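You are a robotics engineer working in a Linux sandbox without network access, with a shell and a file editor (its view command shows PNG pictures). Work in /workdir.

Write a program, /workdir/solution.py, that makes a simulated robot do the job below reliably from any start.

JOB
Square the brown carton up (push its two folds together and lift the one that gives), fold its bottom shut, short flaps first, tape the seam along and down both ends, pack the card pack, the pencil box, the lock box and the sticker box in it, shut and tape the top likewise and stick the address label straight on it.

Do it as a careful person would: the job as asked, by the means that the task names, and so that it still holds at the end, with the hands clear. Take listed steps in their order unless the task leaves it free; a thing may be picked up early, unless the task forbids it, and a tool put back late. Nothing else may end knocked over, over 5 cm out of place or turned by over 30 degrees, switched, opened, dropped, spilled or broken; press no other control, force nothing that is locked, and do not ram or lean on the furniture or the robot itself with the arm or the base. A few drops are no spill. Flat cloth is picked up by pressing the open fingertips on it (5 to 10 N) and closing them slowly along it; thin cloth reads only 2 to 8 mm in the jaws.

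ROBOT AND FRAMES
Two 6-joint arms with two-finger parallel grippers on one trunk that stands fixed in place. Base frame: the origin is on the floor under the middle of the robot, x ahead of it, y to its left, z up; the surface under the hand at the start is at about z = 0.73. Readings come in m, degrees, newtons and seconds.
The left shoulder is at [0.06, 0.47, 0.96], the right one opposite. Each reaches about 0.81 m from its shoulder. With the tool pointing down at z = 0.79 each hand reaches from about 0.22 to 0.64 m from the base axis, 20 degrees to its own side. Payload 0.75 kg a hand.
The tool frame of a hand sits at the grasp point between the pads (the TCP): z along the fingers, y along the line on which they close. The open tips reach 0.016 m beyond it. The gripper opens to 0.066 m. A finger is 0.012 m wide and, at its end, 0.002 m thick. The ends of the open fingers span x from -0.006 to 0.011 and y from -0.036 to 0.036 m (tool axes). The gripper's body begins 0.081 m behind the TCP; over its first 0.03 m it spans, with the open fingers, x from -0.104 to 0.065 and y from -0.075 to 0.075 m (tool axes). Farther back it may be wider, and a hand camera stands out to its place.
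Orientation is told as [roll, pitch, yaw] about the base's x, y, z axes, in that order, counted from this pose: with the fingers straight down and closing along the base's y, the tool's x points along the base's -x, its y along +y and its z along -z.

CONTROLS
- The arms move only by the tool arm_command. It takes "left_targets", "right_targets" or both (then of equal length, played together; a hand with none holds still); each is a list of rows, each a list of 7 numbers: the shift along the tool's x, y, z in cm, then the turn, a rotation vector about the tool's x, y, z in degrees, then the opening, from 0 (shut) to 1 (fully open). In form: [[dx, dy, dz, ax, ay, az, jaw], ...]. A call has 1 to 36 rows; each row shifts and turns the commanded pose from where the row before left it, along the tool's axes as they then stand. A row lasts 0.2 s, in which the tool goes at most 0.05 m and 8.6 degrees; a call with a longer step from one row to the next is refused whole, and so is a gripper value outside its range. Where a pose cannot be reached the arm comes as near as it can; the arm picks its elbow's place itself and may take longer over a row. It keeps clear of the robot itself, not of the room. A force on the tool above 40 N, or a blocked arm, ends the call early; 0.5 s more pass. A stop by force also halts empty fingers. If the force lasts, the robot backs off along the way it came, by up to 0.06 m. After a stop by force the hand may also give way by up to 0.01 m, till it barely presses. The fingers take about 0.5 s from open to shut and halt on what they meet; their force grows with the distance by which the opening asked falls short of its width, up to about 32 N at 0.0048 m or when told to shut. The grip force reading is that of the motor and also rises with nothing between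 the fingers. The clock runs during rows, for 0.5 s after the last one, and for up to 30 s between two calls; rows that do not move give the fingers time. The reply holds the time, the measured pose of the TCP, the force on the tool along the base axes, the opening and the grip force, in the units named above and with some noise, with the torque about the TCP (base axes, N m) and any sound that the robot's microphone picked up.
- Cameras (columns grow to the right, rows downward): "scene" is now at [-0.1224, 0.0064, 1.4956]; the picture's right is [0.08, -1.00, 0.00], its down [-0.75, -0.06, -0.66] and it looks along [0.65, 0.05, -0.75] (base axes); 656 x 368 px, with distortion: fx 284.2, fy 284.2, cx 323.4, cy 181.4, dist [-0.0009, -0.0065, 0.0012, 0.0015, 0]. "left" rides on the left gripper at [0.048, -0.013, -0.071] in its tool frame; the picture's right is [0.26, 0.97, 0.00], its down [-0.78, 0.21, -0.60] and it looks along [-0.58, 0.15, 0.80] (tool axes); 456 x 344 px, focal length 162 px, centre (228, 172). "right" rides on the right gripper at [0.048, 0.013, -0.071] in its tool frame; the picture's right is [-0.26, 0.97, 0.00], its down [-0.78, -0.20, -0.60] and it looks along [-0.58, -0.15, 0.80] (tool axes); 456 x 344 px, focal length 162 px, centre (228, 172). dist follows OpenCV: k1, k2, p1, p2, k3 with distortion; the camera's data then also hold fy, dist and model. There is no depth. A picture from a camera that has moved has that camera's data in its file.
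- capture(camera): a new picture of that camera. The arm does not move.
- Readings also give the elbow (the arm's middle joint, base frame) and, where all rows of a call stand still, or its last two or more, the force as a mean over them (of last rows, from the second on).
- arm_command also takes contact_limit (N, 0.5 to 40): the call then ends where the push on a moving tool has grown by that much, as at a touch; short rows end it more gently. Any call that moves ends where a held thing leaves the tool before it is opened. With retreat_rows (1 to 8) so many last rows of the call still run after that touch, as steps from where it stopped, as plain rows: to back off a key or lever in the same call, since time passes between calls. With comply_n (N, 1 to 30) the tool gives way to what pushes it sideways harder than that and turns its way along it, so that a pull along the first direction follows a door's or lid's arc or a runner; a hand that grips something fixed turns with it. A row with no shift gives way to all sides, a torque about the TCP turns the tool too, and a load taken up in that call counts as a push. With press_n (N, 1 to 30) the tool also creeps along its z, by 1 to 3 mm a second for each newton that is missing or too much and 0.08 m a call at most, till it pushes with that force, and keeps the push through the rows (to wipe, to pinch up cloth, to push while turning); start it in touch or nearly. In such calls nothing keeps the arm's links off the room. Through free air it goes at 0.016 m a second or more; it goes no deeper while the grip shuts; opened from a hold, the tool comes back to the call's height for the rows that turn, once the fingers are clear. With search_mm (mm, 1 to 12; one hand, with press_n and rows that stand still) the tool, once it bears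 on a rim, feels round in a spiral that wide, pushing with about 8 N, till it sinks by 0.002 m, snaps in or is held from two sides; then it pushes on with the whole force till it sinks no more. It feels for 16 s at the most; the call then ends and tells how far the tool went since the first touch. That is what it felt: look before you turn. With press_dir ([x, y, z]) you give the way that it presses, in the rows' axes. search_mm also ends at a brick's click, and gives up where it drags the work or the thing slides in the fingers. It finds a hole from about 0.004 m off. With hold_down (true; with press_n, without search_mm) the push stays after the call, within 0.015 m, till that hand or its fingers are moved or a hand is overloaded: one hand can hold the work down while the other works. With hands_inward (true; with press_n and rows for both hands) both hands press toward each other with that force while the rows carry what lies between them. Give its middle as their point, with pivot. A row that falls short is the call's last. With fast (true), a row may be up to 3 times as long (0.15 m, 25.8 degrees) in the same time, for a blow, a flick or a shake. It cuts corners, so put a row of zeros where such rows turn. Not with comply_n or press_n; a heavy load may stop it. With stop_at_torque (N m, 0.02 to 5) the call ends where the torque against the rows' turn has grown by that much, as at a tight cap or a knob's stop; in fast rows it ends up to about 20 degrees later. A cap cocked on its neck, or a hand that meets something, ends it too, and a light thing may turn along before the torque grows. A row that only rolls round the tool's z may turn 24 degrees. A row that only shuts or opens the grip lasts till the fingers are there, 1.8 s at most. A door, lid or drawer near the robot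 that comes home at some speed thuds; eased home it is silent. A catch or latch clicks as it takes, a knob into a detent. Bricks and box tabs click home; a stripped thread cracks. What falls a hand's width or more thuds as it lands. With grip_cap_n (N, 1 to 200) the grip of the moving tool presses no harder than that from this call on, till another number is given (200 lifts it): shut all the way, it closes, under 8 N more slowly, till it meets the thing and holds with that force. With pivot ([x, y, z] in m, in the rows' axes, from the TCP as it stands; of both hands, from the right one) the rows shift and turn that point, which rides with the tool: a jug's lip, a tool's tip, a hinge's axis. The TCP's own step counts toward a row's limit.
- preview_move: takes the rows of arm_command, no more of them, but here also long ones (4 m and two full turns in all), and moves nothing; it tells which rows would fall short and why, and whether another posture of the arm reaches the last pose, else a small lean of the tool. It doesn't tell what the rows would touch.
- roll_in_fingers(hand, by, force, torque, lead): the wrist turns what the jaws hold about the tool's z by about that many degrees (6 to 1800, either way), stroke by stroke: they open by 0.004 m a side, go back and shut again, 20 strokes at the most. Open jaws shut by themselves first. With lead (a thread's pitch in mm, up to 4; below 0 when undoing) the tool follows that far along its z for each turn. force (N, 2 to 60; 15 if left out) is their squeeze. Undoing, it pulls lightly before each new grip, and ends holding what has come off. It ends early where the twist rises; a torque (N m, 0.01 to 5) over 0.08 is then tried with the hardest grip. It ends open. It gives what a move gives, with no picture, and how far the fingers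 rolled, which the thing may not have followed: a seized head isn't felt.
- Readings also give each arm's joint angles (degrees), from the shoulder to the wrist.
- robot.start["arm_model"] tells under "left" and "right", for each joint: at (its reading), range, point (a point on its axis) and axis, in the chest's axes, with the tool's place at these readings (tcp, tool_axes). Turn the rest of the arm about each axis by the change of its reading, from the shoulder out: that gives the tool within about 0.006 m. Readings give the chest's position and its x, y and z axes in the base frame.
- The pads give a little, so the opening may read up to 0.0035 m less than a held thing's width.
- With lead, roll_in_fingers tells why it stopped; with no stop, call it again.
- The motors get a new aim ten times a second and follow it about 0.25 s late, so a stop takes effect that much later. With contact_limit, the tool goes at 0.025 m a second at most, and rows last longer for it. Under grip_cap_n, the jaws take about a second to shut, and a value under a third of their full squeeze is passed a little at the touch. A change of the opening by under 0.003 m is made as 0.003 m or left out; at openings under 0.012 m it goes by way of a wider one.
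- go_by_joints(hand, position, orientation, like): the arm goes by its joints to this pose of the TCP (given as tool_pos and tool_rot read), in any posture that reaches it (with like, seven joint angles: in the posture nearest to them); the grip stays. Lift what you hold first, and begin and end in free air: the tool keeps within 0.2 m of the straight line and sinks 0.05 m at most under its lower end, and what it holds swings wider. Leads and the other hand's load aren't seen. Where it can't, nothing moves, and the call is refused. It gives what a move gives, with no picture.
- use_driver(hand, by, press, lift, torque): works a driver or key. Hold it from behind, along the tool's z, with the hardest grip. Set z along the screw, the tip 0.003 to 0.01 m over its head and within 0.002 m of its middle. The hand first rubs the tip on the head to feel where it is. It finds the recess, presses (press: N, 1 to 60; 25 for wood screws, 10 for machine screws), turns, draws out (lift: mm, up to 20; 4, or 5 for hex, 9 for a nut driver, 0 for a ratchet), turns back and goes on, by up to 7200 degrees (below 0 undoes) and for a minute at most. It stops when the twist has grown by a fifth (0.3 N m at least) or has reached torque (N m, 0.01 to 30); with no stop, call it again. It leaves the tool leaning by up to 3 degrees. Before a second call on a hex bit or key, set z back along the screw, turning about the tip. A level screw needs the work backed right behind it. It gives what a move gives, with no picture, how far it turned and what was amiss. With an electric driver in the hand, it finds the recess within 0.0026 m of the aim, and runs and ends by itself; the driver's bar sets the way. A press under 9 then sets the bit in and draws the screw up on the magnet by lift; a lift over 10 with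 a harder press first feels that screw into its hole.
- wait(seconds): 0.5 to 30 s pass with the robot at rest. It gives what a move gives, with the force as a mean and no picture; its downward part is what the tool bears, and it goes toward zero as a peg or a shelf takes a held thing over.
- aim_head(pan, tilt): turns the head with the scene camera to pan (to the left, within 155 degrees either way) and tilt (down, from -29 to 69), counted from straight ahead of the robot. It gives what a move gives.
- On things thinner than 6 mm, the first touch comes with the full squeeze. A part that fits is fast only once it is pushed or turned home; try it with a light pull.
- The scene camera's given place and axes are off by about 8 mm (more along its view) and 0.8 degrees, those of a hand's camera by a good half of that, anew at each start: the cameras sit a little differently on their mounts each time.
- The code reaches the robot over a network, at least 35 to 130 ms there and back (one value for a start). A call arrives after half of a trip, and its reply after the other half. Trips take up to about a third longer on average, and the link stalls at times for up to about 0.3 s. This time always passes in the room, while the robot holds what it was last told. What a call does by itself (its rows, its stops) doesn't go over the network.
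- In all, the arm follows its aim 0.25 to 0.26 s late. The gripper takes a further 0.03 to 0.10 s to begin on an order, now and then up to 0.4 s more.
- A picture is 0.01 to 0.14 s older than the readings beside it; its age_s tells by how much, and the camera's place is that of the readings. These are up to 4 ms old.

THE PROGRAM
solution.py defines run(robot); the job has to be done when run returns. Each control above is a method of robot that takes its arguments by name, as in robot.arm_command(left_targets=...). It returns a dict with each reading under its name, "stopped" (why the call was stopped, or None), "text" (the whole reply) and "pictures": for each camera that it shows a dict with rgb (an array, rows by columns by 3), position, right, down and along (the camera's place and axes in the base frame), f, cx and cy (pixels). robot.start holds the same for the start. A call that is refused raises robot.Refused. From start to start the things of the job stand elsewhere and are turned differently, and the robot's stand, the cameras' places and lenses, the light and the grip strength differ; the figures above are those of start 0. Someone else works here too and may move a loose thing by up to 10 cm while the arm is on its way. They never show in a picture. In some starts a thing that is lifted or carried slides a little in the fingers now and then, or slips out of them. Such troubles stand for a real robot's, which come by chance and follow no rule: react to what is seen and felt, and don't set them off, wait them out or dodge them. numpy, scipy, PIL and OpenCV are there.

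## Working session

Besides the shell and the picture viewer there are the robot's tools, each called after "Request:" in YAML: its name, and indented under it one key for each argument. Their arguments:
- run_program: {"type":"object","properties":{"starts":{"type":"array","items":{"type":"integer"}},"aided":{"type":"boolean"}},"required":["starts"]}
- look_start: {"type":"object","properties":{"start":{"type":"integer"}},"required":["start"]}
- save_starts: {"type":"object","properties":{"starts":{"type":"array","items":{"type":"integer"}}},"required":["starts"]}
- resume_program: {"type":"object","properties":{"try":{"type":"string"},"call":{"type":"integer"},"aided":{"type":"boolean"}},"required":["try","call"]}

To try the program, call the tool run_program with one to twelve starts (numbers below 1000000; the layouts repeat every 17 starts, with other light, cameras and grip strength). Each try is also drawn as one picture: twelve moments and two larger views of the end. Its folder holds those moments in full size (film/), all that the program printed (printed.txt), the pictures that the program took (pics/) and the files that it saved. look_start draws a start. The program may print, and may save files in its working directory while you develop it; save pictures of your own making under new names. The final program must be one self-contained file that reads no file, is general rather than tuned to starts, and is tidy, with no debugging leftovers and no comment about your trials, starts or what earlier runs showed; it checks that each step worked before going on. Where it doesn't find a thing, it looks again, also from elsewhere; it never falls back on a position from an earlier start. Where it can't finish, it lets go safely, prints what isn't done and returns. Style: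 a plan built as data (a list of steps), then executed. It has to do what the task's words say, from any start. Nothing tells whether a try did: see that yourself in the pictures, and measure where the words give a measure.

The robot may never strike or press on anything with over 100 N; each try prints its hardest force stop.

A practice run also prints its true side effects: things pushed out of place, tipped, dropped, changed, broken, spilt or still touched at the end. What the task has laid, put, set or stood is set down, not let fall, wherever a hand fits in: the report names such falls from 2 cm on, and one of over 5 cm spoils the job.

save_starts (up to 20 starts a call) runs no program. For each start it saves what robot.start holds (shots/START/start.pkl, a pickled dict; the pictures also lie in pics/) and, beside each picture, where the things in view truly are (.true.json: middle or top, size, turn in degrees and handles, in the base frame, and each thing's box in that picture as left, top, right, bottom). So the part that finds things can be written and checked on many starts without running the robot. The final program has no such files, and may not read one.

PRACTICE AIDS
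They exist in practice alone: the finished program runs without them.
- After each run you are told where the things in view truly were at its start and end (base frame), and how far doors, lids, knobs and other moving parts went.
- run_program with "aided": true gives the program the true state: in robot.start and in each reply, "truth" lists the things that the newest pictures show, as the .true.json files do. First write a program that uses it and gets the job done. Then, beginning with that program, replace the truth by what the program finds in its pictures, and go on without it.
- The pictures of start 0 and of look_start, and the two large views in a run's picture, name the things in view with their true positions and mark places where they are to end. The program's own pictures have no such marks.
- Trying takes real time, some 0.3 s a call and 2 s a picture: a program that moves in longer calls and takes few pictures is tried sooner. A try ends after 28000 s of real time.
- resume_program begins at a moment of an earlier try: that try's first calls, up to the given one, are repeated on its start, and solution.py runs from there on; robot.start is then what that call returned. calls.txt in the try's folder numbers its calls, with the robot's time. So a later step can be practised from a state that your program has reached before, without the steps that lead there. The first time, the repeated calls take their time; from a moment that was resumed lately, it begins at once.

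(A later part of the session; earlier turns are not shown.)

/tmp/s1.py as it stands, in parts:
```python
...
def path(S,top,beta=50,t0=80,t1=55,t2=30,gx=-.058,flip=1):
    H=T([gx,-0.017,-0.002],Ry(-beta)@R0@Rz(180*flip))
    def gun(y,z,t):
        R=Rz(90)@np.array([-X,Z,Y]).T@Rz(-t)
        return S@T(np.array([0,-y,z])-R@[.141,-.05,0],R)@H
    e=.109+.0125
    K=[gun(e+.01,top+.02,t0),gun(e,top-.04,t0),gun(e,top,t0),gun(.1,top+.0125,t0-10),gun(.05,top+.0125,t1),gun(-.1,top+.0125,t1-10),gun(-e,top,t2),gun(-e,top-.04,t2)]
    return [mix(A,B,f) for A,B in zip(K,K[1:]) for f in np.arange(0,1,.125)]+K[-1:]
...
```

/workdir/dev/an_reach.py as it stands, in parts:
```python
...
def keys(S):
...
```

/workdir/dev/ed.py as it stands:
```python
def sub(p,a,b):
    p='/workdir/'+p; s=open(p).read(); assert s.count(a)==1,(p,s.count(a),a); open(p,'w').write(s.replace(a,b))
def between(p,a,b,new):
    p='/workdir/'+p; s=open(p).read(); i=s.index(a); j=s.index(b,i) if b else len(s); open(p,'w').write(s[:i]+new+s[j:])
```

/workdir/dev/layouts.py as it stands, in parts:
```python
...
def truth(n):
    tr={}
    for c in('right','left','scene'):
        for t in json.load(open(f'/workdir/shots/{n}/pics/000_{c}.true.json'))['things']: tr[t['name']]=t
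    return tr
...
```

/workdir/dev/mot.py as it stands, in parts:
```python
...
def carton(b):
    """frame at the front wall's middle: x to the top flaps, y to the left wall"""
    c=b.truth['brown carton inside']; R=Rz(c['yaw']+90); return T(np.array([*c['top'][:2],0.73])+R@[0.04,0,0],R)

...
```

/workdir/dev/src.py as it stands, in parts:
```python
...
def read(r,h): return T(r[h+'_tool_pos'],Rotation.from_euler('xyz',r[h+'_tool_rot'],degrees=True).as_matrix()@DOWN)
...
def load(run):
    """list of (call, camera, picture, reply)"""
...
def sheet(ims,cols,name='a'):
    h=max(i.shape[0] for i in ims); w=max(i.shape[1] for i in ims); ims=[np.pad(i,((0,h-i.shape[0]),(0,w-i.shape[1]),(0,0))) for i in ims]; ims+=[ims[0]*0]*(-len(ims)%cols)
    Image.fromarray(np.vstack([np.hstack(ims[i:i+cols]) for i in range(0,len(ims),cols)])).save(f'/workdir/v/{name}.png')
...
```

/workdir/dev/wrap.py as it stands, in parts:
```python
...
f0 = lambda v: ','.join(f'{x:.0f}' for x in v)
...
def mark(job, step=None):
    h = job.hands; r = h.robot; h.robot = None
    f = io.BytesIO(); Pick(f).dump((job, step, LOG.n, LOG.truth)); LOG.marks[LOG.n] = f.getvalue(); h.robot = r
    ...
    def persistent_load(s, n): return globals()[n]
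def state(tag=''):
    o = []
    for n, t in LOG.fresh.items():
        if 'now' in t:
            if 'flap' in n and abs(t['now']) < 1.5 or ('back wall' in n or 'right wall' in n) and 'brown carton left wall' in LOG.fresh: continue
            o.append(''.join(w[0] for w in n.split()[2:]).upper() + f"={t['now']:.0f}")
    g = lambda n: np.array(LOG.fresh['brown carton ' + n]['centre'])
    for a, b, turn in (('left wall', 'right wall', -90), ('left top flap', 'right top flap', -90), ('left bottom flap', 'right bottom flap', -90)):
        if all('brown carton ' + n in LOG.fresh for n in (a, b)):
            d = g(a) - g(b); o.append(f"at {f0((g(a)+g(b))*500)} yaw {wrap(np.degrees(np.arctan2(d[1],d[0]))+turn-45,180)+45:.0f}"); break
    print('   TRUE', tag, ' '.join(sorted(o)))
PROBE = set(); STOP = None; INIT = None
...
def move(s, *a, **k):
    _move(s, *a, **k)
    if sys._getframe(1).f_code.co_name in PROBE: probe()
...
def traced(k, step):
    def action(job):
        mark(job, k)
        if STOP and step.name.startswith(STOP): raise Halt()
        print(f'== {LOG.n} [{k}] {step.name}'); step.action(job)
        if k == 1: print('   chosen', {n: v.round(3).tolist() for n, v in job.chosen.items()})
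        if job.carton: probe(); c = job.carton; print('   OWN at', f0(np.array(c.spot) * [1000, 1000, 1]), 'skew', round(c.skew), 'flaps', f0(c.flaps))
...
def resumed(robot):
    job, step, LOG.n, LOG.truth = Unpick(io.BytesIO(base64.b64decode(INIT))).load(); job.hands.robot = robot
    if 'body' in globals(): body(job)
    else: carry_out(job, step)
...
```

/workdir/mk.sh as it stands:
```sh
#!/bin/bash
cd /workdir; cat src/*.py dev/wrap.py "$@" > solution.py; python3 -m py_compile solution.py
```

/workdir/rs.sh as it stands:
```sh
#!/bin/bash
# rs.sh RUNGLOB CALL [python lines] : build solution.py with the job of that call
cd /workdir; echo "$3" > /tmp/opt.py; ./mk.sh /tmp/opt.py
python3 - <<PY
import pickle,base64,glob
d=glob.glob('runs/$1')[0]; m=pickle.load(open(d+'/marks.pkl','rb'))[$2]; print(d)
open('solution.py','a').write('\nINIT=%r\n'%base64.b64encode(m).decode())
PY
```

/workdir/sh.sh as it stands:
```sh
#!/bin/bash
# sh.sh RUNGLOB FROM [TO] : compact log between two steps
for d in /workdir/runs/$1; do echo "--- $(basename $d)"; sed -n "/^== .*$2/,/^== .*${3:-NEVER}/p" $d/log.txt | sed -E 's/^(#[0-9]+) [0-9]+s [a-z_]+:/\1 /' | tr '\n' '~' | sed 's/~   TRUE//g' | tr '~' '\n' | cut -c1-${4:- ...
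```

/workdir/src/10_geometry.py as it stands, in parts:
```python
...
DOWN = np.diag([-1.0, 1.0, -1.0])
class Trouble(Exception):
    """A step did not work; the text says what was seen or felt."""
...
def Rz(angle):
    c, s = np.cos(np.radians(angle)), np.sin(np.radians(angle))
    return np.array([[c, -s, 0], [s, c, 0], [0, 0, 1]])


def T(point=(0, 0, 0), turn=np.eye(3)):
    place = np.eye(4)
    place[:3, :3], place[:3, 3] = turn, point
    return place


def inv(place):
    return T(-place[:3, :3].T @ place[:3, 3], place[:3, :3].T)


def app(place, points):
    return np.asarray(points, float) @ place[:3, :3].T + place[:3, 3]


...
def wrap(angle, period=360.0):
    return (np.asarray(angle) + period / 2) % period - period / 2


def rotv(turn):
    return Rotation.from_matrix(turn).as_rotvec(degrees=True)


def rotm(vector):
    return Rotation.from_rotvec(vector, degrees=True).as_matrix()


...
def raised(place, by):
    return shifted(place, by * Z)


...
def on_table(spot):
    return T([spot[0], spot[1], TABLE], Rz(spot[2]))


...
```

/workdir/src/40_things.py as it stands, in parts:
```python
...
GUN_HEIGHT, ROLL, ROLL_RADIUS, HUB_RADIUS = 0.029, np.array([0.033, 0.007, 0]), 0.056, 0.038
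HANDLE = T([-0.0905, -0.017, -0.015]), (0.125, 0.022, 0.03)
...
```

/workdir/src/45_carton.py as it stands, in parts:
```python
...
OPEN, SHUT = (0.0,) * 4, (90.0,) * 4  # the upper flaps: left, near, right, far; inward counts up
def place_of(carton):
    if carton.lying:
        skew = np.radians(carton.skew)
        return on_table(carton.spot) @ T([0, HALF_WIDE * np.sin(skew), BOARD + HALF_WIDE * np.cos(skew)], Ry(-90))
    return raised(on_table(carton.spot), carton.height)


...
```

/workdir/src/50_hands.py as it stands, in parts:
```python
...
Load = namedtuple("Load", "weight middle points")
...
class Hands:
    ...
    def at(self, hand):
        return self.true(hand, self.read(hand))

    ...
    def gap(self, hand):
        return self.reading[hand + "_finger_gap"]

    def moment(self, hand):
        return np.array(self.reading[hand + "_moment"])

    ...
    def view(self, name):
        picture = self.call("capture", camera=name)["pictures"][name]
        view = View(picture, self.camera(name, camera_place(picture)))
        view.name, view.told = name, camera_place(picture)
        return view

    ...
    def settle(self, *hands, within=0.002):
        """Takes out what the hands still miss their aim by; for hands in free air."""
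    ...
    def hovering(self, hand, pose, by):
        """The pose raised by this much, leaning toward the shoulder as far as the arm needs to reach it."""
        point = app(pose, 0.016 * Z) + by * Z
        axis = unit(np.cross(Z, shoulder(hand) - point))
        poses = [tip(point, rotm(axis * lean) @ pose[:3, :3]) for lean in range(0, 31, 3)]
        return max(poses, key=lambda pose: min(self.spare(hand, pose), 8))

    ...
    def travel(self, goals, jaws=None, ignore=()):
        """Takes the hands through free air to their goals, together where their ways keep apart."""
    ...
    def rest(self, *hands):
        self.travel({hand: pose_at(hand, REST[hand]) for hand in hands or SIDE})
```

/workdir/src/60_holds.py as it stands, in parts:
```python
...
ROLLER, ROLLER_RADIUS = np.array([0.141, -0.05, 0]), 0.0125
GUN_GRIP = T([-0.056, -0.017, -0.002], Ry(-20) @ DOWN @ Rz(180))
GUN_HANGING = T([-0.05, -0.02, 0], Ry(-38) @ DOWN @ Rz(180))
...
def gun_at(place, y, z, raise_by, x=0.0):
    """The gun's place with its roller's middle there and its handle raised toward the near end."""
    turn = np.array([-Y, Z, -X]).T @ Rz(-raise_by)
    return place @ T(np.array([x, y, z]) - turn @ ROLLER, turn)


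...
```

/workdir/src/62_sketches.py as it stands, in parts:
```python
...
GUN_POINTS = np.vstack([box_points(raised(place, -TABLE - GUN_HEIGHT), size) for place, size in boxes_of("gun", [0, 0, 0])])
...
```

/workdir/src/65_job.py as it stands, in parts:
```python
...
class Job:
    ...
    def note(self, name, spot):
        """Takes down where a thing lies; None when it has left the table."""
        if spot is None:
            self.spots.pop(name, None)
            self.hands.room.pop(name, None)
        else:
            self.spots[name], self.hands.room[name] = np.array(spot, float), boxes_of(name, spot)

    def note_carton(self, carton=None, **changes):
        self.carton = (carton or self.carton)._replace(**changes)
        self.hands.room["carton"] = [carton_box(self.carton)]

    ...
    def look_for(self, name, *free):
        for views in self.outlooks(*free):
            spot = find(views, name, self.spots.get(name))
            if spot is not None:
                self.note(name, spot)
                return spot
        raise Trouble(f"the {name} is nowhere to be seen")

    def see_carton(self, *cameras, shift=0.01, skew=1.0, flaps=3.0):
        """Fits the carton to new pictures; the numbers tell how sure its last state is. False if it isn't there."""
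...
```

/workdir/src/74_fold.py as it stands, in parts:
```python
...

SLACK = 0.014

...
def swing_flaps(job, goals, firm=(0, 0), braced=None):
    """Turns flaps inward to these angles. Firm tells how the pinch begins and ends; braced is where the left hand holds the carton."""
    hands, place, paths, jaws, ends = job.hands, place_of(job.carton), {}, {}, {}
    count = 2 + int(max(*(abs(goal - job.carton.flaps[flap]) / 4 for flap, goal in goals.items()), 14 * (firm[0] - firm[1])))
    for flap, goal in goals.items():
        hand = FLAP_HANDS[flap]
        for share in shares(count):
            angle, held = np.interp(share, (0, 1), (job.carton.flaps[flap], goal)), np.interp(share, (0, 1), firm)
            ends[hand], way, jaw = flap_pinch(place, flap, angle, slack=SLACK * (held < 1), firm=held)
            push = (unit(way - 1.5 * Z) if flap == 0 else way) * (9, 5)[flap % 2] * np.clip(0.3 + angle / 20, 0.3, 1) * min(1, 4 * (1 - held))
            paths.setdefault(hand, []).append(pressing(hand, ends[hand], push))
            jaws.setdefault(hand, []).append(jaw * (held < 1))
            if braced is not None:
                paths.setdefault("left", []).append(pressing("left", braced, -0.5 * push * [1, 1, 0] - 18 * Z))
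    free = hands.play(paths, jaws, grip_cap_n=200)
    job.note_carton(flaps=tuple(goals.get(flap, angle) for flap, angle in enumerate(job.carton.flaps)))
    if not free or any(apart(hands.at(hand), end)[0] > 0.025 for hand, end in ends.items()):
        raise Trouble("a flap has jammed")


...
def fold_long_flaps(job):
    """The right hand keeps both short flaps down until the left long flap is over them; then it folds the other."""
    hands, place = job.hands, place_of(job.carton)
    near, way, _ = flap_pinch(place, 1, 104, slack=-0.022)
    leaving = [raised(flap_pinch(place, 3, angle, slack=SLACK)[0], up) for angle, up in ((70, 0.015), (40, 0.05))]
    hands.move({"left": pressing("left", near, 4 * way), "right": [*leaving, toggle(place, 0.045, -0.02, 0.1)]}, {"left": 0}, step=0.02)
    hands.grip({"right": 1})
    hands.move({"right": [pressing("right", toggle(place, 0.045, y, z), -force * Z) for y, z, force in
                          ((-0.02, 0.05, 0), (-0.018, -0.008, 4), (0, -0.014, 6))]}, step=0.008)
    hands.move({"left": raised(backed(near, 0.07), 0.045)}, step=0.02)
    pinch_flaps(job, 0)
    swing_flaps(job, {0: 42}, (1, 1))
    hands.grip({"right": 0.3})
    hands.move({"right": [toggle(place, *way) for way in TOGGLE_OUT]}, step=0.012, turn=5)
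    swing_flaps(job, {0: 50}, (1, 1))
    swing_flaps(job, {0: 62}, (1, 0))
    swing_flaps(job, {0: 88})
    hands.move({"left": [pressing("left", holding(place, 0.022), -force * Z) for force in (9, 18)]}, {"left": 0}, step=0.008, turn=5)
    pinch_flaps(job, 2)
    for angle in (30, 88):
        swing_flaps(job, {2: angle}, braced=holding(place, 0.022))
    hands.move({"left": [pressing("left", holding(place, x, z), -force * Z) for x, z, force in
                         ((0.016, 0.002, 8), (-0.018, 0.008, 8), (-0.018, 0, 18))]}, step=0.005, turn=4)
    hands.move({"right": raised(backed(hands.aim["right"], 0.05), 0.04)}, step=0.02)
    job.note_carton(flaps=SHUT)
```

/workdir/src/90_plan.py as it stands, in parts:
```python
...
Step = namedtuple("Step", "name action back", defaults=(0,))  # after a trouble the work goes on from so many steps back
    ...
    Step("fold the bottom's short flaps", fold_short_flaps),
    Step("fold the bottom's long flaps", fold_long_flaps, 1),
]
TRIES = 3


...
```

```bash
cd /workdir; cat dev/e33.py dev/e35.py | cut -c1-250; sed -n 121,135p dev/mot.py
```

```text
def body(b):
    S=T([.387,-.043,.73],Rz(67)); top=.170
    g=lambda s,z,t,x=0:gunpose(S,s,z,t,x)@b.mem['H']
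    s=-.115; z=top-.025
    for k in range(16):
        b.move('right',g(s,z,20,-.006),step=.005); M=(S[:3,:3].T@b.r['right_moment'])[0]; print('   M',M,s,z); gstate(b,S)
        s+=np.clip((1.1-M)*.02,-.005,.007)
        if M>.9: z-=.008
def body(b):
    S=T([.427,-.062,.73],Rz(71)); top=.170
    g=lambda s,z,t,x=0:gunpose(S,s,z,t,x)@b.mem['H']
    b.move('right',g(-.15,top-.03,25),g(-.16,top+.04,35),step=.012); gstate(b,S)
    b.move('left',sh(b.cmd['left'],[0,.01,.05]),sh(b.cmd['left'],[-.05,.2,.08]))
    b.move('right',g(-.05,top+.08,50),g(0,top+.08,60,-.05),g(.08,.26,70,-.18)); 
    G=T([.416,-.476,.759],Rz(10)); H=T([-.05,-.02,0],Ry(-36)@R0@Rz(180))
    b.swing('right',sh(G@H,[0,0,.12]));
    b.move('right',sh(G@H,[0,0,.02]),step=.012); touch(b,'right',[0,0,-.03],limit=6); b.grip('right',1)
    b.move('right',sh(b.cmd['right'],[0.02,0,.15])); snap(b)
    look(b,'left',[.42,.2,.88],[.53,.16,.8]); snap(b,'left')
    look(b,'left',[.48,.29,.84],[.53,.16,.8],low=.77); snap(b,'left')
    print(b.fresh.get('address label'),b.fresh.get('label feeder'))
def true_gun(b,guess):
    from scipy.optimize import least_squares
    g=b.fresh['red tape gun']; d=np.subtract(g['handles'][0],g['centre'])
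    def res(v):
        R=rotm(v)@guess
        return np.r_[(R@[-.0937,-.017,0]-d)*1000,wrap(np.degrees(np.arctan2(R[1,0],R[0,0]))-g['yaw'])*np.hypot(R[0,0],R[1,0])*2,(np.degrees(np.arccos(R[2,2]))-g['tilt'])*2,v*.01]
    r=least_squares(res,np.zeros(3)); return T(g['centre'],rotm(r.x)@guess)
def flat_frame(b):
    w=b.truth['brown carton left wall']; c=b.truth['brown carton inside']; R=Rz(c['yaw']+90)
    return T(np.array([*c['top'][:2],0.73])+R@[0.04,0,0],R)
def tip(p,R,off=(0,0,.016)): return T(np.asarray(p,float)-R@off,R)
def snap(b,*cams):
    for c in cams or ['scene']: b.pic(c)
    b.state()
```

```bash
cd /workdir; ls v | head -50; cat dev/e31.py dev/e32.py | cut -c1-220; for r in 050 051 052 053; do echo "-- $r"; cut -c1-170 runs/${r}*/printed.txt | tail -22; done
```

```text
a.png
b.png
c.png
def body(b):
    S=T([.387,-.043,.73],Rz(67)); top=.170
    g=lambda s,z,t,x=0:gunpose(S,s,z,t,x)@b.mem['H']
    look(b,'left',app(S,[.18,-.03,.29]),app(S,[0,-.0,.15])); gstate(b,S,'left')
    for s,z in((.03,-.01),(.015,-.01),(0,-.02),(-.015,-.02),(-.03,-.03),(-.045,-.03),(-.06,-.04),(-.075,-.04)):
        b.move('right',g(s,top+z,55),step=.005); gstate(b,S,'left')
    b.pic('scene')
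def body(b):
    S=T([.387,-.043,.73],Rz(67)); top=.170
    g=lambda s,z,t,x=0:gunpose(S,s,z,t,x)@b.mem['H']
    L=lambda x,y,z,F=0,p=32:loaded(b,'left',S@tip([x,y,.168+z],Ry(90-p)@R0,(-.006,0,.016)),[0,0,F])
    b.move('left',sh(b.cmd['left'],[0,.08,.03]))
    b.move('right',g(-.09,top-.02,55),g(-.11,top-.015,50),step=.005); gstate(b,S)
    b.swing('left',L(.03,-.03,.05),jaw=.7); b.move('left',L(.015,-.03,.004),L(.015,-.03,.004,22),step=.005); gstate(b,S,'left','scene')
    for s,z,t in((-.125,-.01,42),(-.135,-.01,35),(-.142,-.01,32),(-.145,-.015,30),(-.135,-.02,30),(-.12,-.025,30),(-.11,-.035,30),(-.11,-.045,30),(-.11,-.055,30)):
        b.move('right',g(s,top+z,t),step=.005); gstate(b,S)
-- 050
   ! heard: rip
#255 381s  r at 316,-15,1075 err 5,-3,13 F 1,0,6 gap 21.8 q 70,3,105,-63,28,30
   TRUE  BBF=90 BTF=2 FBF=90 LBF=90 LW=90 RBF=90 carton[0.358, -0.111, 0.851] y-23.0 t90 gun[0.365, -0.034, 1.051] y-20.0 t92 inside[0.388, -0.04, 0.891] y-23.0 t
   roller [  5. -33. 183.] gx [ 0.033 -0.669 -0.743] gz [-0.999 -0.01  -0.035] H [-53. -23.  -0.] [ -1. -39.  -4.] []
#257 383s  r at 302,-9,1073 err 5,-3,12 F 1,-1,8 gap 21.8 q 72,3,105,-64,30,32
   TRUE  BBF=90 BTF=2 FBF=90 LBF=90 LW=90 RBF=90 carton[0.358, -0.111, 0.851] y-23.0 t90 gun[0.351, -0.028, 1.05] y-20.0 t93 inside[0.388, -0.04, 0.891] y-23.0 t
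   roller [  7. -18. 182.] gx [ 0.035 -0.669 -0.743] gz [-0.999  0.007 -0.052] H [-52. -23.   1.] [ -3. -39.  -3.] []
   ! heard: rip
#259 384s  r at 289,-2,1066 err 6,-2,15 F 2,1,7 gap 22.6 q 74,4,105,-68,31,37
   TRUE  BBF=90 BTF=2 FBF=90 LBF=90 LW=90 RBF=90 carton[0.358, -0.111, 0.851] y-23.0 t90 gun[0.339, -0.021, 1.046] y-20.0 t92 inside[0.388, -0.04, 0.891] y-23.0 t
   roller [  7. -13. 182.] gx [ 0.033 -0.713 -0.701] gz [-0.999 -0.011 -0.036] H [-52. -23.   0.] [ -3. -38.  -7.] []
#261 386s  r at 276,2,1062 err 6,-4,10 F 1,-4,6 gap 22.9 q 77,4,105,-69,33,38
   TRUE  BBF=90 BTF=2 FBF=90 LBF=90 LW=90 RBF=90 carton[0.358, -0.111, 0.851] y-23.0 t90 gun[0.326, -0.017, 1.044] y-21.0 t92 inside[0.388, -0.04, 0.891] y-23.0 t
   roller [  5.  -5. 182.] gx [ 0.028 -0.741 -0.671] gz [-0.999 -0.007 -0.034] H [-52. -23.   1.] [ -4. -39.  -9.] []
   ! heard: rip
#263 387s  r at 262,10,1056 err 6,-2,15 F 2,-2,7 gap 23.7 q 79,5,105,-72,35,42
   TRUE  BBF=90 BTF=2 FBF=90 LBF=90 LW=90 RBF=90 carton[0.358, -0.111, 0.851] y-23.0 t90 gun[0.313, -0.009, 1.041] y-22.0 t90 inside[0.388, -0.04, 0.891] y-23.0 t
   roller [  4.   7. 181.] gx [ 0.018 -0.761 -0.649] gz [-1.    -0.024  0.001] H [-51. -23.   1.] [ -2. -37. -11.] []
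#265 389s  r at 250,14,1054 err 8,-4,13 F 2,-5,7 gap 24.1 q 81,6,105,-72,37,43
   TRUE  BBF=90 BTF=2 FBF=90 LBF=90 LW=90 RBF=90 carton[0.358, -0.111, 0.851] y-23.0 t90 gun[0.301, -0.005, 1.04] y-22.0 t90 inside[0.388, -0.04, 0.891] y-23.0 t
   roller [  3.  17. 182.] gx [ 0.014 -0.774 -0.633] gz [-1.    -0.018  0.   ] H [-51. -23.   1.] [ -2. -37. -11.] []
real 30                                                                                                                                                                   
-- 051
#279 406s  r at 123,65,1014 err 2,-4,-11 F 2,-7,-3 gap 21.8 q 102,24,93,-80,64,46
   TRUE  BBF=90 FBF=90 LBF=90 LW=90 RBF=90 carton[0.358, -0.111, 0.851] y-23.0 t90 gun[0.175, 0.043, 1.013] y-23.0 t92 inside[0.388, -0.04, 0.891] y-23.0 t
   roller [ -2. 130. 171.] gx [-0.    -0.873 -0.488] gz [-0.999  0.02  -0.035] H [-49. -26.   1.] [ -3. -39.  -1.] []
#281 408s  r at 117,68,1004 err 2,-4,-11 F 3,-8,-3 gap 21.8 q 104,26,92,-82,66,46
   TRUE  BBF=90 FBF=90 LBF=90 LW=90 RBF=90 carton[0.358, -0.111, 0.851] y-23.0 t90 gun[0.168, 0.046, 1.005] y-23.0 t92 inside[0.388, -0.04, 0.891] y-23.0 t
   roller [ -2. 134. 166.] gx [ 0.002 -0.889 -0.459] gz [-0.999  0.016 -0.035] H [-49. -26.   1.] [ -3. -39.  -1.] []
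#283 409s  r at 120,68,1001 err -4,-0,-9 F -1,4,-2 gap 21.8 q 103,26,93,-82,65,47
   TRUE  BBF=90 FBF=90 LBF=90 LW=90 RBF=90 carton[0.358, -0.111, 0.851] y-23.0 t90 gun[0.171, 0.047, 1.002] y-22.0 t92 inside[0.388, -0.04, 0.891] y-23.0 t
   roller [  2. 132. 163.] gx [ 0.014 -0.888 -0.46 ] gz [-0.999  0.002 -0.035] H [-49. -26.   1.] [ -2. -39.  -1.] []
#285 411s  r at 130,64,989 err -8,1,-16 F -4,7,-6 gap 21.8 q 102,26,95,-84,63,49
   TRUE  BBF=90 FBF=90 LBF=90 LW=90 RBF=90 carton[0.358, -0.111, 0.851] y-23.0 t90 gun[0.181, 0.044, 0.99] y-22.0 t92 inside[0.388, -0.04, 0.891] y-23.0 t
   roller [  4. 120. 152.] gx [ 0.018 -0.892 -0.452] gz [-0.999 -0.003 -0.034] H [-49. -26.   2.] [ -3. -39.  -1.] []
#287 412s  r at 132,61,980 err -15,3,-15 F -5,8,-5 gap 21.8 q 102,26,97,-86,62,52
   TRUE  BBF=90 FBF=90 LBF=90 LW=90 RBF=90 carton[0.358, -0.111, 0.851] y-23.0 t90 gun[0.183, 0.042, 0.98] y-21.0 t92 inside[0.388, -0.04, 0.891] y-23.0 t
   roller [  4. 121. 139.] gx [ 0.03  -0.877 -0.48 ] gz [-0.999 -0.016 -0.035] H [-48. -26.   2.] [ -2. -39.   0.] []
#289 413s  r at 133,60,977 err -14,2,-8 F -4,5,-3 gap 21.8 q 101,26,98,-86,62,53
   TRUE  BBF=90 FBF=90 LBF=90 LW=90 RBF=90 carton[0.358, -0.111, 0.851] y-23.0 t90 gun[0.184, 0.041, 0.977] y-21.0 t93 inside[0.388, -0.04, 0.891] y-23.0 t
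   roller [  5. 121. 135.] gx [ 0.032 -0.872 -0.488] gz [-0.999 -0.007 -0.052] H [-48. -27.   2.] [ -3. -39.   1.] []
#291 414s  r at 134,60,972 err -13,2,-3 F -3,2,-1 gap 21.8 q 101,26,98,-87,62,55
   TRUE  BBF=90 FBF=90 LBF=90 LW=90 RBF=90 carton[0.358, -0.111, 0.851] y-23.0 t90 gun[0.185, 0.042, 0.972] y-20.0 t93 inside[0.388, -0.04, 0.891] y-23.0 t
   roller [  7. 121. 129.] gx [ 0.044 -0.871 -0.489] gz [-0.998 -0.021 -0.053] H [-48. -27.   2.] [ -2. -40.   0.] []
real 52                                                                                                                                                                   
-- 052
left_ft_force: [1.2, -1.4, 15.4]
left_moment: [-0.28, -0.26, -0.04]
left_finger_gap: 0.0459
left_grip_force: 0.1
left_joint angles: [38.7, 50.2, 0.0, 58.6, 61.0, 67.7, 82.4]
left_elbow: [0.2699, 0.3021, 1.1059]
right_tool_pos: [0.146, 0.0541, 0.9711]
right_tool_rot: [-70.1, -22.8, 116.7]
right_ft_force: [-6.5, 6.9, -8.5]
right_moment: [0.51, 0.78, 0.0]
right_finger_gap: 0.0237
right_grip_force: 27.9
right_joint angles: [99.5, 24.4, 0.0, 101.2, -88.6, 59.2, 55.1]
right_elbow: [0.0311, -0.2938, 1.2089]
right joints allow a turn about the tool's z of: [120.0, -220.0]
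chest position: [-0.0003, 0.0001, 0.96]
chest axes: [[1.0, 0.0, 0.0003], [0.0, 1.0, -0.0001], [-0.0003, 0.0001, 1.0]]
head pan, tilt: [-8.0, 50.1]
heard: snap
   TRUE  BBF=90 FBF=90 LBF=90 LW=90 RBF=90 carton[0.358, -0.111, 0.851] y-23.0 t90 gun[0.197, 0.036, 0.965] y-21.0 t93 inside[0.388, -0.04, 0.891] y-23.0 t
   roller [  4. 122. 111.] gx [ 0.026 -0.803 -0.595] gz [-0.999  0.007 -0.053] H [-47. -27.   3.] [ -2. -38.   8.] []
real 19                                                                                                                                                                   
-- 053
#295 418s  r at 150,58,981 err 0,1,-5 F -2,2,-1 gap 21.8 q 101,29,98,-94,69,48
   M [0.21  0.068 0.06 ] [ 1.347  2.201 -0.9  ]
   TRUE  BBF=90 FBF=90 LBF=90 LW=90 RBF=90 carton[0.358, -0.111, 0.851] y-23.0 t90 gun[0.198, 0.039, 0.995] y-22.0 t93 inside[0.388, -0.04, 0.891] y-23.0 t
   roller [  6.  81. 183.] gx [ 0.014 -0.971 -0.24 ] gz [-0.999 -0.001 -0.053] H [-47. -26.   2.] [ -3. -39.  -0.] []
#297 419s  r at 155,55,976 err -2,1,-11 F -3,6,-4 gap 21.8 q 100,29,99,-96,69,48
   M [ 0.079  0.121 -0.01 ] [ 4.323  4.66  -4.   ]
   TRUE  BBF=90 FBF=90 LBF=90 LW=90 RBF=90 carton[0.358, -0.111, 0.851] y-23.0 t90 gun[0.204, 0.036, 0.991] y-22.0 t92 inside[0.388, -0.04, 0.891] y-23.0 t
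   roller [  5.  72. 183.] gx [ 0.018 -0.978 -0.209] gz [-0.999 -0.011 -0.035] H [-48. -26.   2.] [ -3. -39.  -1.] []
#299 420s  r at 155,56,974 err -2,2,3 F -0,1,3 gap 21.8 q 100,30,100,-97,70,50
   M [-0.301  0.198  0.02 ] [0.513 0.326 2.6  ]
   TRUE  BBF=90 FBF=90 LBF=90 LW=90 RBF=90 carton[0.358, -0.111, 0.851] y-23.0 t90 gun[0.204, 0.037, 0.99] y-22.0 t93 inside[0.388, -0.04, 0.891] y-23.0 t
   roller [  7.  72. 183.] gx [ 0.021 -0.98  -0.199] gz [-0.999 -0.011 -0.052] H [-48. -26.   2.] [ -3. -39.  -1.] []
   ! heard: rip
#301 421s  r at 155,56,962 err -2,3,6 F -1,0,4 gap 22.2 q 100,31,100,-98,70,52
   M [-0.778  0.169 -0.02 ] [-0.26   0.868  4.   ]
   TRUE  BBF=90 FBF=90 LBF=90 LW=90 RBF=90 carton[0.358, -0.111, 0.851] y-23.0 t90 gun[0.202, 0.038, 0.981] y-21.0 t94 inside[0.388, -0.04, 0.891] y-23.0 t
   roller [ 10.  69. 182.] gx [ 0.031 -0.99  -0.137] gz [-0.997 -0.021 -0.07 ] H [-47. -25.   2.] [ -5. -39.  -3.] []
#303 423s  r at 155,57,950 err -2,3,9 F -0,1,4 gap 22.9 q 100,33,100,-99,70,53
   M [-0.955  0.203  0.07 ] [1.093 1.007 4.2  ]
   TRUE  BBF=90 FBF=90 LBF=90 LW=90 RBF=90 carton[0.358, -0.111, 0.851] y-23.0 t90 gun[0.201, 0.04, 0.971] y-21.0 t92 inside[0.388, -0.04, 0.891] y-23.0 t
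   roller [ 10.  67. 181.] gx [ 0.031 -0.997 -0.073] gz [-0.999 -0.028 -0.036] H [-48. -24.   2.] [ -4. -39.  -7.] []
real 34                                                                                                                                                                   
```

```bash
cd /workdir; sed -n 140,258p src/40_things.py
```

```text
                merit += cv2.filter2D(edges, -1, pattern(lines[chosen]), borderType=0)
            merit -= cv2.filter2D(strange, -1, pattern(boxes=[((-0.12, -0.25), (0.12, 0.1), 0.1)]), borderType=0)
        return merit

    return matched(merit_on, 75)[:8]


def gun_guesses(views):
    red = pattern(boxes=[((-0.17, -0.05), (-0.02, 0.02), -0.5), ((-0.153, -0.03), (-0.028, -0.004), 2.0), ((0.0, -0.026), (0.066, 0.04), 1.0)])
    maps = [view.painted(RED) for view in views]
    return matched(lambda points: cv2.filter2D(sum(view.plan(image, TABLE + 0.046, points) for view, image in zip(views, maps)), -1, red), 90)[:2]


def silhouette(views, masks, point, size, turns):
    """The spot near the point at which a box covers most of the masks, and how well it is filled."""
    grid, best = square_grid(0.15, 0.002) + [*point, TABLE], (0, None, -np.inf)
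    maps = [view.plan(mask, TABLE, grid) for view, mask in zip(views, masks)]
    for turn in turns:
        merit, area = 0, 0
        for view, seen in zip(views, maps):
            shadow = view.on_level(view.pixels(box_points(on_table([*point, turn]), size, 1)), TABLE)
            hull = cv2.convexHull(((shadow[:, 1::-1] - point[::-1]) / 0.002 + 75).clip(0, 150).round().astype(np.int32))
            stencil = cv2.fillConvexPoly(np.zeros((151, 151), np.float32), hull, 1.0)
            merit += cv2.filter2D(seen, -1, stencil, borderType=0)[55:96, 55:96]
            area += (stencil * (seen != 0)).sum()
        cell = np.unravel_index(merit.argmax(), merit.shape)
        best = max(best, (merit[cell] / max(area, 0.3 * stencil.sum()), [*grid[55:96, 55:96][cell][:2], turn], merit[cell]), key=lambda found: found[-1])
    return np.array(best[1]), best[0]


def find_feeder(views):
    level = TABLE + LABEL_HEIGHT
    white, dark = (sum(view.plan(view.painted(colour), level) for view in views) / len(views) for colour in (WHITE, DARK))
    merit = blur(white, 0.02) * np.roll(blur(dark, 0.025), -16, axis=0) * (1 - 2.5 * blur(white, 0.07)).clip(0)
    masks = [2 * np.maximum(view.body, 1 - view.free) - 1 for view in views]
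    spot, filled = silhouette(views, masks, GRID[summits(merit, 1)[0]][:2] + [LABEL_AHEAD - 0.005, 0], FEEDER_SIZE, range(-44, 45, 4))
    return spot if filled > 0.5 else None


def find_item(views, name):
    size, colour = ITEMS[name]
    share = colour_map(views, colour, TABLE + size[2] * 0.7)
    merit = blur(share, 0.028) - 1.5 * blur(share, 0.08)
    if merit.max() < 0.02:
        return None
    others = lambda view: sum(view.painted(item.colour) for other, item in ITEMS.items() if other != name)
    masks = [view.free * (2 * view.body * (1 - others(view)) - 1) for view in views]
    spot, filled = silhouette(views, masks, GRID[summits(merit, 1)[0]][:2], size, range(0, 180, 5))
    return spot if filled > 0.4 else None


def spot_fit(views, name, guess, spread=(0.008, 0.008, 4)):
    return Fit(views, lambda spot: shape_of(name, spot), guess, spread)


def find(views, name, last=None):
    """The spot of a thing wherever these views show it, or None; where it last was is looked at too."""
    if name == "feeder":
        return find_feeder(views)
    if name in ITEMS:
        spot = find_item(views, name)
        return spot if spot is None or len(views) == 1 else spot_fit(views, name, spot, (0.004, 0.004, 4)).values
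    guesses = {"flat": flat_guesses, "gun": gun_guesses}[name](views) + ([] if last is None else [last])
    best = max((spot_fit(views, name, guess) for guess in guesses), key=lambda fit: fit.score ** 2 * fit.seen)
    return best.values if best.score > 0.5 and best.seen > 12 else None


def largest_patch(mask):
    """The outline of the largest patch of a map, as points on the table."""
    contours = cv2.findContours(mask.astype(np.uint8), cv2.RETR_EXTERNAL, cv2.CHAIN_APPROX_NONE)[0]
    cells = max(contours, key=cv2.contourArea)[:, 0] if contours else np.zeros((0, 2), int)
    return GRID[cells[:, 1], cells[:, 0], :2]


def first_fall(light, shown):
    """The first column in which a map grows darker all along, and by how much."""
    fall = np.ma.median(np.ma.array(light[:, :-3] - light[:, 3:], mask=~(shown[:, :-3] & shown[:, 3:])), axis=0).filled(0)
    first = np.argmax(fall > min(0.2, 0.7 * fall.max()))
    return first + fall[first:first + 4].argmax() + 1, fall[first:first + 4].max()


def find_table(view):
    """The place of the near left corner of what the view shows of the table."""
    corners = []
    for turn in np.arange(-10, 10.1, 1.0):
        points = app(on_table([0.45, 0.25, turn]), square_grid(0.36, CELL))
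        light, free = view.plan(view.tones, TABLE, points)[..., 0], view.plan(view.free, TABLE, points) > 0.9
        left, sharpness = first_fall(light[50:130, 90:], free[50:130, 90:])
        strip = light[69::-1, 40:90 + left].T
        near, more = first_fall(strip, np.isfinite(strip))
        corners.append((sharpness + 0.3 * more - 0.01 * abs(turn), T(points[69 - near, 90 + left], Rz(turn))))
    return max(corners, key=lambda pair: pair[0])[1]


def find_leaflet(view):
    """The spot of the folded card that stands at the back, or None."""
    white = view.plan(view.painted(WHITE._replace(darkest=0.1)), TABLE) * (GRID[..., 1] > -0.6)
    rim = largest_patch(cv2.morphologyEx(white, cv2.MORPH_CLOSE, np.ones((7, 7))) > 0.5)
    if len(rim) < 120:
        return None
    turn = max(range(-25, 26), key=lambda turn: np.histogram(along := rim @ Rz(turn)[:2, 0], 1, along.min() + np.array([0, 0.012]))[0][0])
    local = rim @ Rz(turn)[:2, :2]
    foot = local[local[:, 0] < local[:, 0].min() + 0.015]
    return np.array([*Rz(turn)[:2, :2] @ [foot[:, 0].min() + LEAFLET_SIZE[0] / 2, foot[:, 1].max() - LEAFLET_SIZE[1] / 2], turn])


def boxes_of(name, spot):
    """Boxes that hold a thing on the table."""
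    place = on_table(spot)
    if name == "gun":
        return [(place @ T(ROLL), (0.112, 0.066, 0.058)), (place @ T(ROLL), (0.066, 0.112, 0.058)), (place @ T(ROLL), (0.094, 0.094, 0.058)),
                (place @ T([-0.09, -0.017, 0]), (0.127, 0.024, 0.046)), (place @ T([0.105, -0.04, 0]), (0.1, 0.046, 0.056))]
    if name == "feeder":
        return [(place, FEEDER_SIZE), (place @ T([-LABEL_AHEAD, 0, LABEL_HEIGHT - 0.003]), (*LABEL_SIZE, 0.004))]
    if name == "leaflet":
        return [(place, (*LEAFLET_SIZE[:2], 0.1)), (place, (0.12, LEAFLET_SIZE[1], 0.19)), (place, (0.06, *LEAFLET_SIZE[1:]))]
    return [(place @ FLAT_MIDDLE, FLAT_SIZE)] if name == "flat" else [(place, ITEMS[name].size)]
```

```bash
cd /workdir; python3 - <<'E'
exec(open('/workdir/dev/ed.py').read())
sub('src/74_fold.py','-0.5 * push * [1, 1, 0] - 18 * Z','-0.5 * push * [1, 1, 0] - HOLD_DOWN * Z')
sub('src/74_fold.py','for force in (9, 18)]','for force in (8, HOLD_DOWN)]')
sub('src/74_fold.py','((0.016, 0.002, 8), (-0.018, 0.008, 8), (-0.018, 0, 18))','((0.018, 0.002, 4), (-0.016, 0.008, 4), (-0.016, 0, HOLD_DOWN))')
sub('src/74_fold.py','SLACK = 0.014','SLACK, HOLD_DOWN = 0.014, 14.0')
sub('src/74_fold.py','* (9, 5)[flap % 2] *','* (7.5, 4.5)[flap % 2] *')
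sub('src/74_fold.py','''    job.note_carton(flaps=SHUT)
''','''    job.note_carton(flaps=SHUT)
    hands.rest("right")
    if not job.see_carton("right", flaps=5) or min(job.carton.flaps[::2]) < 80:
        raise Trouble("the long flaps are not shut")
    job.note_carton(flaps=SHUT)
''')
open('src/76_tape.py','w').write('''# ---------------------------------------------------------------- taping

GUN_WEIGHT, GUN_MIDDLE = 4.0, np.array([0.03, -0.01, 0])


def hold_gun(job, hold):
    job.gun_hold = hold
    job.hands.load["right"] = Load(GUN_WEIGHT, app(inv(hold), GUN_MIDDLE), app(inv(hold), GUN_POINTS))


def take_gun(job):
    hands = job.hands
    grip_at = lambda spot: raised(on_table(spot), GUN_HEIGHT) @ GUN_GRIP
    for _ in range(3):
        spot = job.spots["gun"]
        hands.travel({"right": hands.hovering("right", grip_at(spot), 0.075)}, {"right": 1})
        if np.linalg.norm((job.look_for("gun", "right") - spot)[:2]) > 0.015:
            continue
        grip = grip_at(job.spots["gun"])
        hands.move({"right": raised(grip, 0.045)}, step=0.02)
        hands.settle("right")
        hands.move({"right": grip}, step=0.012)
        hands.grip({"right": 0})
        if abs(hands.gap("right") - HANDLE[1][1]) < 0.003:
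            job.note("gun", None)
            hold_gun(job, GUN_HANGING)
            hands.move({"right": [raised(grip, 0.07), hands.hovering("right", grip, 0.16)]}, step=0.012)
            return
        hands.grip({"right": 1})
        hands.move({"right": raised(grip, 0.06)}, step=0.02)
    raise Trouble("the tape gun would not be gripped")


def tape(job):
    hands, place = job.hands, place_of(job.carton)
    hands.travel({"right": gun_at(place, -0.15, 0.075, 75) @ job.gun_hold})
    hands.view("right"); hands.view("scene"); hands.view("left")


''')
sub('src/90_plan.py','''fold_long_flaps, 1),
''','''fold_long_flaps, 1),
    Step("take the tape gun", take_gun),
    Step("tape the bottom", tape),
''')
sub('dev/wrap.py','''    print('   TRUE', tag,''','''    if JOB[0] and JOB[0].hands.load['right'].weight > 2 and 'red tape gun' in LOG.fresh: o.append(gun_state(JOB[0]))
    print('   TRUE', tag,''')
sub('dev/wrap.py','''def state(tag=''):''','''JOB = [None]
def true_gun(job):
    from scipy.optimize import least_squares
    g = LOG.fresh['red tape gun']; d = np.subtract(g['handles'][0], g['centre']); guess = (job.hands.at('right') @ inv(job.gun_hold))[:3, :3]
    def res(v):
        R = rotm(v) @ guess
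        return np.r_[(R @ [-.0937, -.017, 0] - d) * 1000, wrap(np.degrees(np.arctan2(R[1, 0], R[0, 0])) - g['yaw']) * np.hypot(R[0, 0], R[1, 0]) * 2, (np.degrees(np.arccos(R[2, 2])) - g['tilt']) * 2, v * .05]
    return T(g['centre'], rotm(least_squares(res, np.zeros(3)).x) @ guess)
def true_place(job):
    g = lambda n: np.array(LOG.truth['brown carton ' + n]['centre']); own = place_of(job.carton); c = LOG.fresh.get('brown carton inside') or LOG.truth['brown carton inside']
    yaw = job.carton.spot[2] + wrap(c['yaw'] + 90 - job.carton.spot[2], 180)
    return T([*c['top'][:2], own[2, 3]], Rz(yaw))
def gun_state(job):
    G = true_gun(job); H = inv(G) @ job.hands.at('right'); L = inv(true_place(job)) @ G
    return f"~roller {f0(app(L, ROLLER) * 1000)} t {np.degrees(np.arctan2(-L[2, 0], -L[1, 0])):.0f} gz {f0(np.degrees(L[1:3, 2]))} H {f0(H[:3, 3] * 1000)} {f0(rotv(H[:3, :3] @ Rz(180) @ DOWN))} M {job.hands.moment('right') @ place_of(job.carton)[:3, 0]:.2f}"
def state(tag=''):''')
sub('dev/wrap.py','''        mark(job, k)
''','''        mark(job, k); JOB[0] = job
''')
sub('dev/wrap.py',"job.hands.robot = robot\n","job.hands.robot = robot; JOB[0] = job\n")
E
./rs.sh 084_start14 125 "PROBE={'fold_long_flaps','take_gun'}; once('square','stand','fold','take','tape')" 2>&1 || true; python3 -c "
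import pickle;print(pickle.load(open('/workdir/runs/084_start14/marks.pkl','rb')).keys())"
```

```text
runs/084_start14
dict_keys([125])
```

Request:
resume_program:
  try: "083_start14"
  call: 125
  aided: true

```text
start 14: the program ran to its end; ended at 296 s after 50 calls; force stops 0; side effects: parcel back bottom is still touched; parcel gun is still touched; parcel gun does not stay where it was left; picture: runs/085_start14/film.png
truly, at the start (base frame, m): card pack middle [0.382, 0.125, 0.742], turned -87.0 degrees; brown carton inside top [0.447, -0.075, 0.808], turned -90.0 degrees; pencil box middle [0.55, 0.074, 0.739], turned -6.0 degrees; lock box middle [0.482, 0.229, 0.746], turned 33.0 degrees; sticker box middle [0.477, 0.318, 0.744], turned -27.0 degrees; address label middle [0.63, 0.16, 0.806], turned -90.0 degrees; brown carton front bottom flap middle [0.403, -0.075, 0.732], turned to 0.0 degrees (shut 90.0, open 0.0); brown carton left bottom flap middle [0.407, -0.045, 0.738], turned to 0.0 degrees (shut 90.0, open 0.0); brown carton back bottom flap middle [0.403, -0.225, 0.741], turned to 0.0 degrees (shut 90.0, open 0.0); brown carton left wall middle [0.487, -0.045, 0.738], turned to 2.0 degrees (shut 90.0, open 0.0); brown carton back wall middle [0.487, -0.225, 0.741], turned to 178.0 degrees (shut 90.0, open 0.0); brown carton left top flap middle [0.567, -0.045, 0.738], turned to 0.0 degrees (shut 90.0, open 0.0); brown carton front top flap middle [0.571, -0.075, 0.732], turned to 0.0 degrees (shut 90.0, open 0.0); brown carton back top flap middle [0.571, -0.225, 0.741], turned to 0.0 degrees (shut 90.0, open 0.0)
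truly, at the end (base frame, m): brown carton middle [0.367, -0.2, 0.851], turned -25.0 degrees; card pack middle [0.388, 0.396, 0.742], turned -179.0 degrees; brown carton inside top [0.4, -0.131, 0.891], turned -25.0 degrees; pencil box middle [0.546, 0.396, 0.739], turned -179.0 degrees; lock box middle [0.482, 0.229, 0.746], turned 33.0 degrees; sticker box middle [0.477, 0.318, 0.744], turned -27.0 degrees; address label middle [0.63, 0.16, 0.806], turned -90.0 degrees; brown carton left bottom flap middle [0.34, -0.104, 0.892], turned to 90.0 degrees (shut 90.0, open 0.0); brown carton back bottom flap middle [0.422, -0.098, 0.897], turned to 90.3 degrees (shut 90.0, open 0.0); brown carton left wall middle [0.306, -0.086, 0.85], turned to 87.6 degrees (shut 90.0, open 0.0); red tape gun middle [0.552, -0.194, 1.071], turned 16.0 degrees; brown carton back wall middle [0.438, -0.064, 0.852], turned to 92.4 degrees (shut 90.0, open 0.0); brown carton front bottom flap middle [0.38, -0.173, 0.92], turned to 51.9 degrees (shut 90.0, open 0.0); brown carton left top flap middle [0.307, -0.086, 0.77], turned to -0.6 degrees (shut 90.0, open 0.0); brown carton right bottom flap middle [0.465, -0.16, 0.894], turned to 90.0 degrees (shut 90.0, open 0.0); brown carton back top flap middle [0.442, -0.059, 0.768], turned to -8.8 degrees (shut 90.0, open 0.0)
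truly, parts that move: brown carton front bottom flap turns from 90 (shut) to 0 (open) degrees: 0 at the start, -0.1 to 90.3 on the way, 51.9 at the end; brown carton left bottom flap turns from 90 (shut) to 0 (open) degrees: 0 at the start, 0 to 111.2 on the way, 90 at the end; brown carton back bottom flap turns from 90 (shut) to 0 (open) degrees: 0 at the start, -1.9 to 90.3 on the way, 90.3 at the end; brown carton left wall turns from 90 (shut) to 0 (open) degrees: 2 at the start, 2 to 88.1 on the way, 87.6 at the end; brown carton back wall turns from 90 (shut) to 0 (open) degrees: 178 at the start, 91.9 to 178 on the way, 92.4 at the end; brown carton left top flap turns from 90 (shut) to 0 (open) degrees: 0 at the start, -0.6 to 0 on the way, -0.6 at the end; brown carton front top flap turns from 90 (shut) to 0 (open) degrees: 0 at the start, 0 to 11 on the way, 11 at the end; brown carton back top flap turns from 90 (shut) to 0 (open) degrees: 0 at the start, -8.8 to 4.5 on the way, -8.8 at the end
```

```bash
cd /workdir; ./sh.sh '085*' "long flaps" NEVER 200| tail -n +14; ls runs/085*/pics | tail -12
```

```text
#141 swing_flaps l 343,-28,945 e 9,-0,15 F 5,-3,10 g 40.0 | 
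#142 swing_flaps l 344,-29,926 e 7,-3,17 F 2,-0,14 g 39.2 | 
#143 move l 355,-34,907 e -4,-14,37 F 1,-2,24 g 0.0 |   BBF=90 LBF=90 LW=87 RBF=90 at 394,-114,851 yaw 61
#145 travel r 354,-166,1022 e 0,-0,-3 F 6,4,1 g 46.0 | 
#146 move r 357,-164,970 e 1,-1,0 F 1,0,1 g 46.0 | 
#147 grip r 355,-166,967 e -1,-3,-4 F -4,-5,5 g 7.0 | 
#148 swing_flaps r 376,-134,963 e -1,-5,-2 F -2,-4,4 g 32.1 | l 358,-31,907 e 8,-4,36 F -4,12,24 g 0.0 | 
#149 swing_flaps r 390,-111,922 e 1,3,11 F -4,-3,18 g 33.2 | l 360,-28,907 e 1,-7,37 F -6,12,24 g 0.0 | 
#150 move l 365,-43,907 e 27,8,39 F -3,18,26 g 0.0 |   BBF=90 FBF=90 LBF=90 LW=87 RBF=90 at 410,-120,851 yaw 65
#152 move r 380,-133,994 e 3,-2,-1 F 0,1,-4 g 33.0 |   BBF=90 BTF=-7 FBF=52 FTF=9 LBF=90 LW=87 RBF=90 at 404,-130,852 yaw 65
#154 travel r 347,-359,993 e 1,1,-0 F 4,2,0 g 33.0 |   BBF=90 BTF=-8 FBF=52 LBF=90 LW=87 RBF=90 at 404,-130,852 yaw 65
   OWN at 403,-131,65 skew -1 flaps 90,90,90,90
== 157 [8] take the tape gun
#158 travel r 455,-505,831 e -0,-1,-1 F 1,0,3 g 66.0 | 
#161 move r 455,-504,800 e -1,-1,-2 F -2,0,3 g 66.0 |   BBF=90 BTF=-8 FBF=52 LBF=90 LW=88 RBF=90 at 403,-130,851 yaw 65
#163 settle r 455,-506,799 e -1,-2,-3 F 4,-2,-2 g 66.0 | 
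#164 settle r 455,-503,800 e -1,1,-2 F 4,-2,-3 g 66.0 | 
#165 move r 454,-503,756 e -2,1,-1 F -0,0,2 g 66.0 |   BBF=90 BTF=-8 FBF=52 FTF=10 LBF=90 LW=88 RBF=90 at 403,-131,894 yaw 66
#167 grip r 456,-503,756 e 0,1,-1 F -1,0,3 g 22.2 | 
#168 move r 457,-501,916 e 1,2,-1 F 1,-1,-9 g 21.8 |   BBF=90 BTF=-8 FBF=52 FTF=11 LBF=90 LW=88 RBF=90 at 403,-131,894 yaw 66 
roller -229,-372,-24 t 35 gz -23,50 H -59,-19,-12 -1,-49,-1 M 0.09  BBF=90 BTF=-8 FBF=52 FTF=11 LBF=90 LW=88 RBF=90 at 403,-131,894 yaw 66 
roller -229,-372,-24 t 35 gz -23,50 H -59,-19,-12 -1,-49,-1 M 0.09
   OWN at 403,-131,65 skew -1 flaps 90,90,90,90
== 170 [9] tape the bottom
#171 travel r 520,-186,1120 e -0,1,1 F 0,0,-1 g 21.8 |   BBF=90 BTF=-9 FBF=52 LBF=90 LW=88 RBF=90 at 402,-132,893 yaw 66 
roller 37,-153,73 t 74 gz -5,-12 H -56,-18,-7 1,-51,-1 M 0.21
   OWN at 403,-131,65 skew -1 flaps 90,90,90,90
real 169
197_scene.json
197_scene.png
198_scene.json
198_scene.png
200_right.json
200_right.png
201_scene.json
201_scene.png
202_left.json
202_left.png
203_scene.json
203_scene.png
```

```bash
cd /workdir; cat > /tmp/a.py <<'E'
import sys; sys.path.insert(0,'/workdir/dev')
from src import *
d='/workdir/runs/085_start14/pics/'
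im=lambda n,s:cv2.resize(np.array(Image.open(d+n).convert('RGB')),None,fx=s,fy=s,interpolation=cv2.INTER_CUBIC)
sheet([im('200_right.png',1.4),im('202_left.png',1.4),im('201_scene.png',2)[60:540,400:1040]],2)
E
python3 /tmp/a.py; sed -n '/^def job_at/,/^def /p' dev/src.py; sed -n '/^def views_of/,/^def /p' dev/src.py
```

```text
def job_at(run,call=None):
    m=pickle.load(open(glob.glob('/workdir/runs/'+run)[0]+'/marks.pkl','rb')); return Unpick(io.BytesIO(m[call if call is not None else max(m)])).load()[0]
def views_of(run,job,calls=None):
def views_of(run,job,calls=None):
    out=[]
    for i,c,p,r in load(run):
        if calls is None or i in calls:
            v=View(p,job.hands.camera(c,camera_place(p))); v.name,v.told,v.call,v.reply=c,camera_place(p),i,r; out.append(v)
    return out
```

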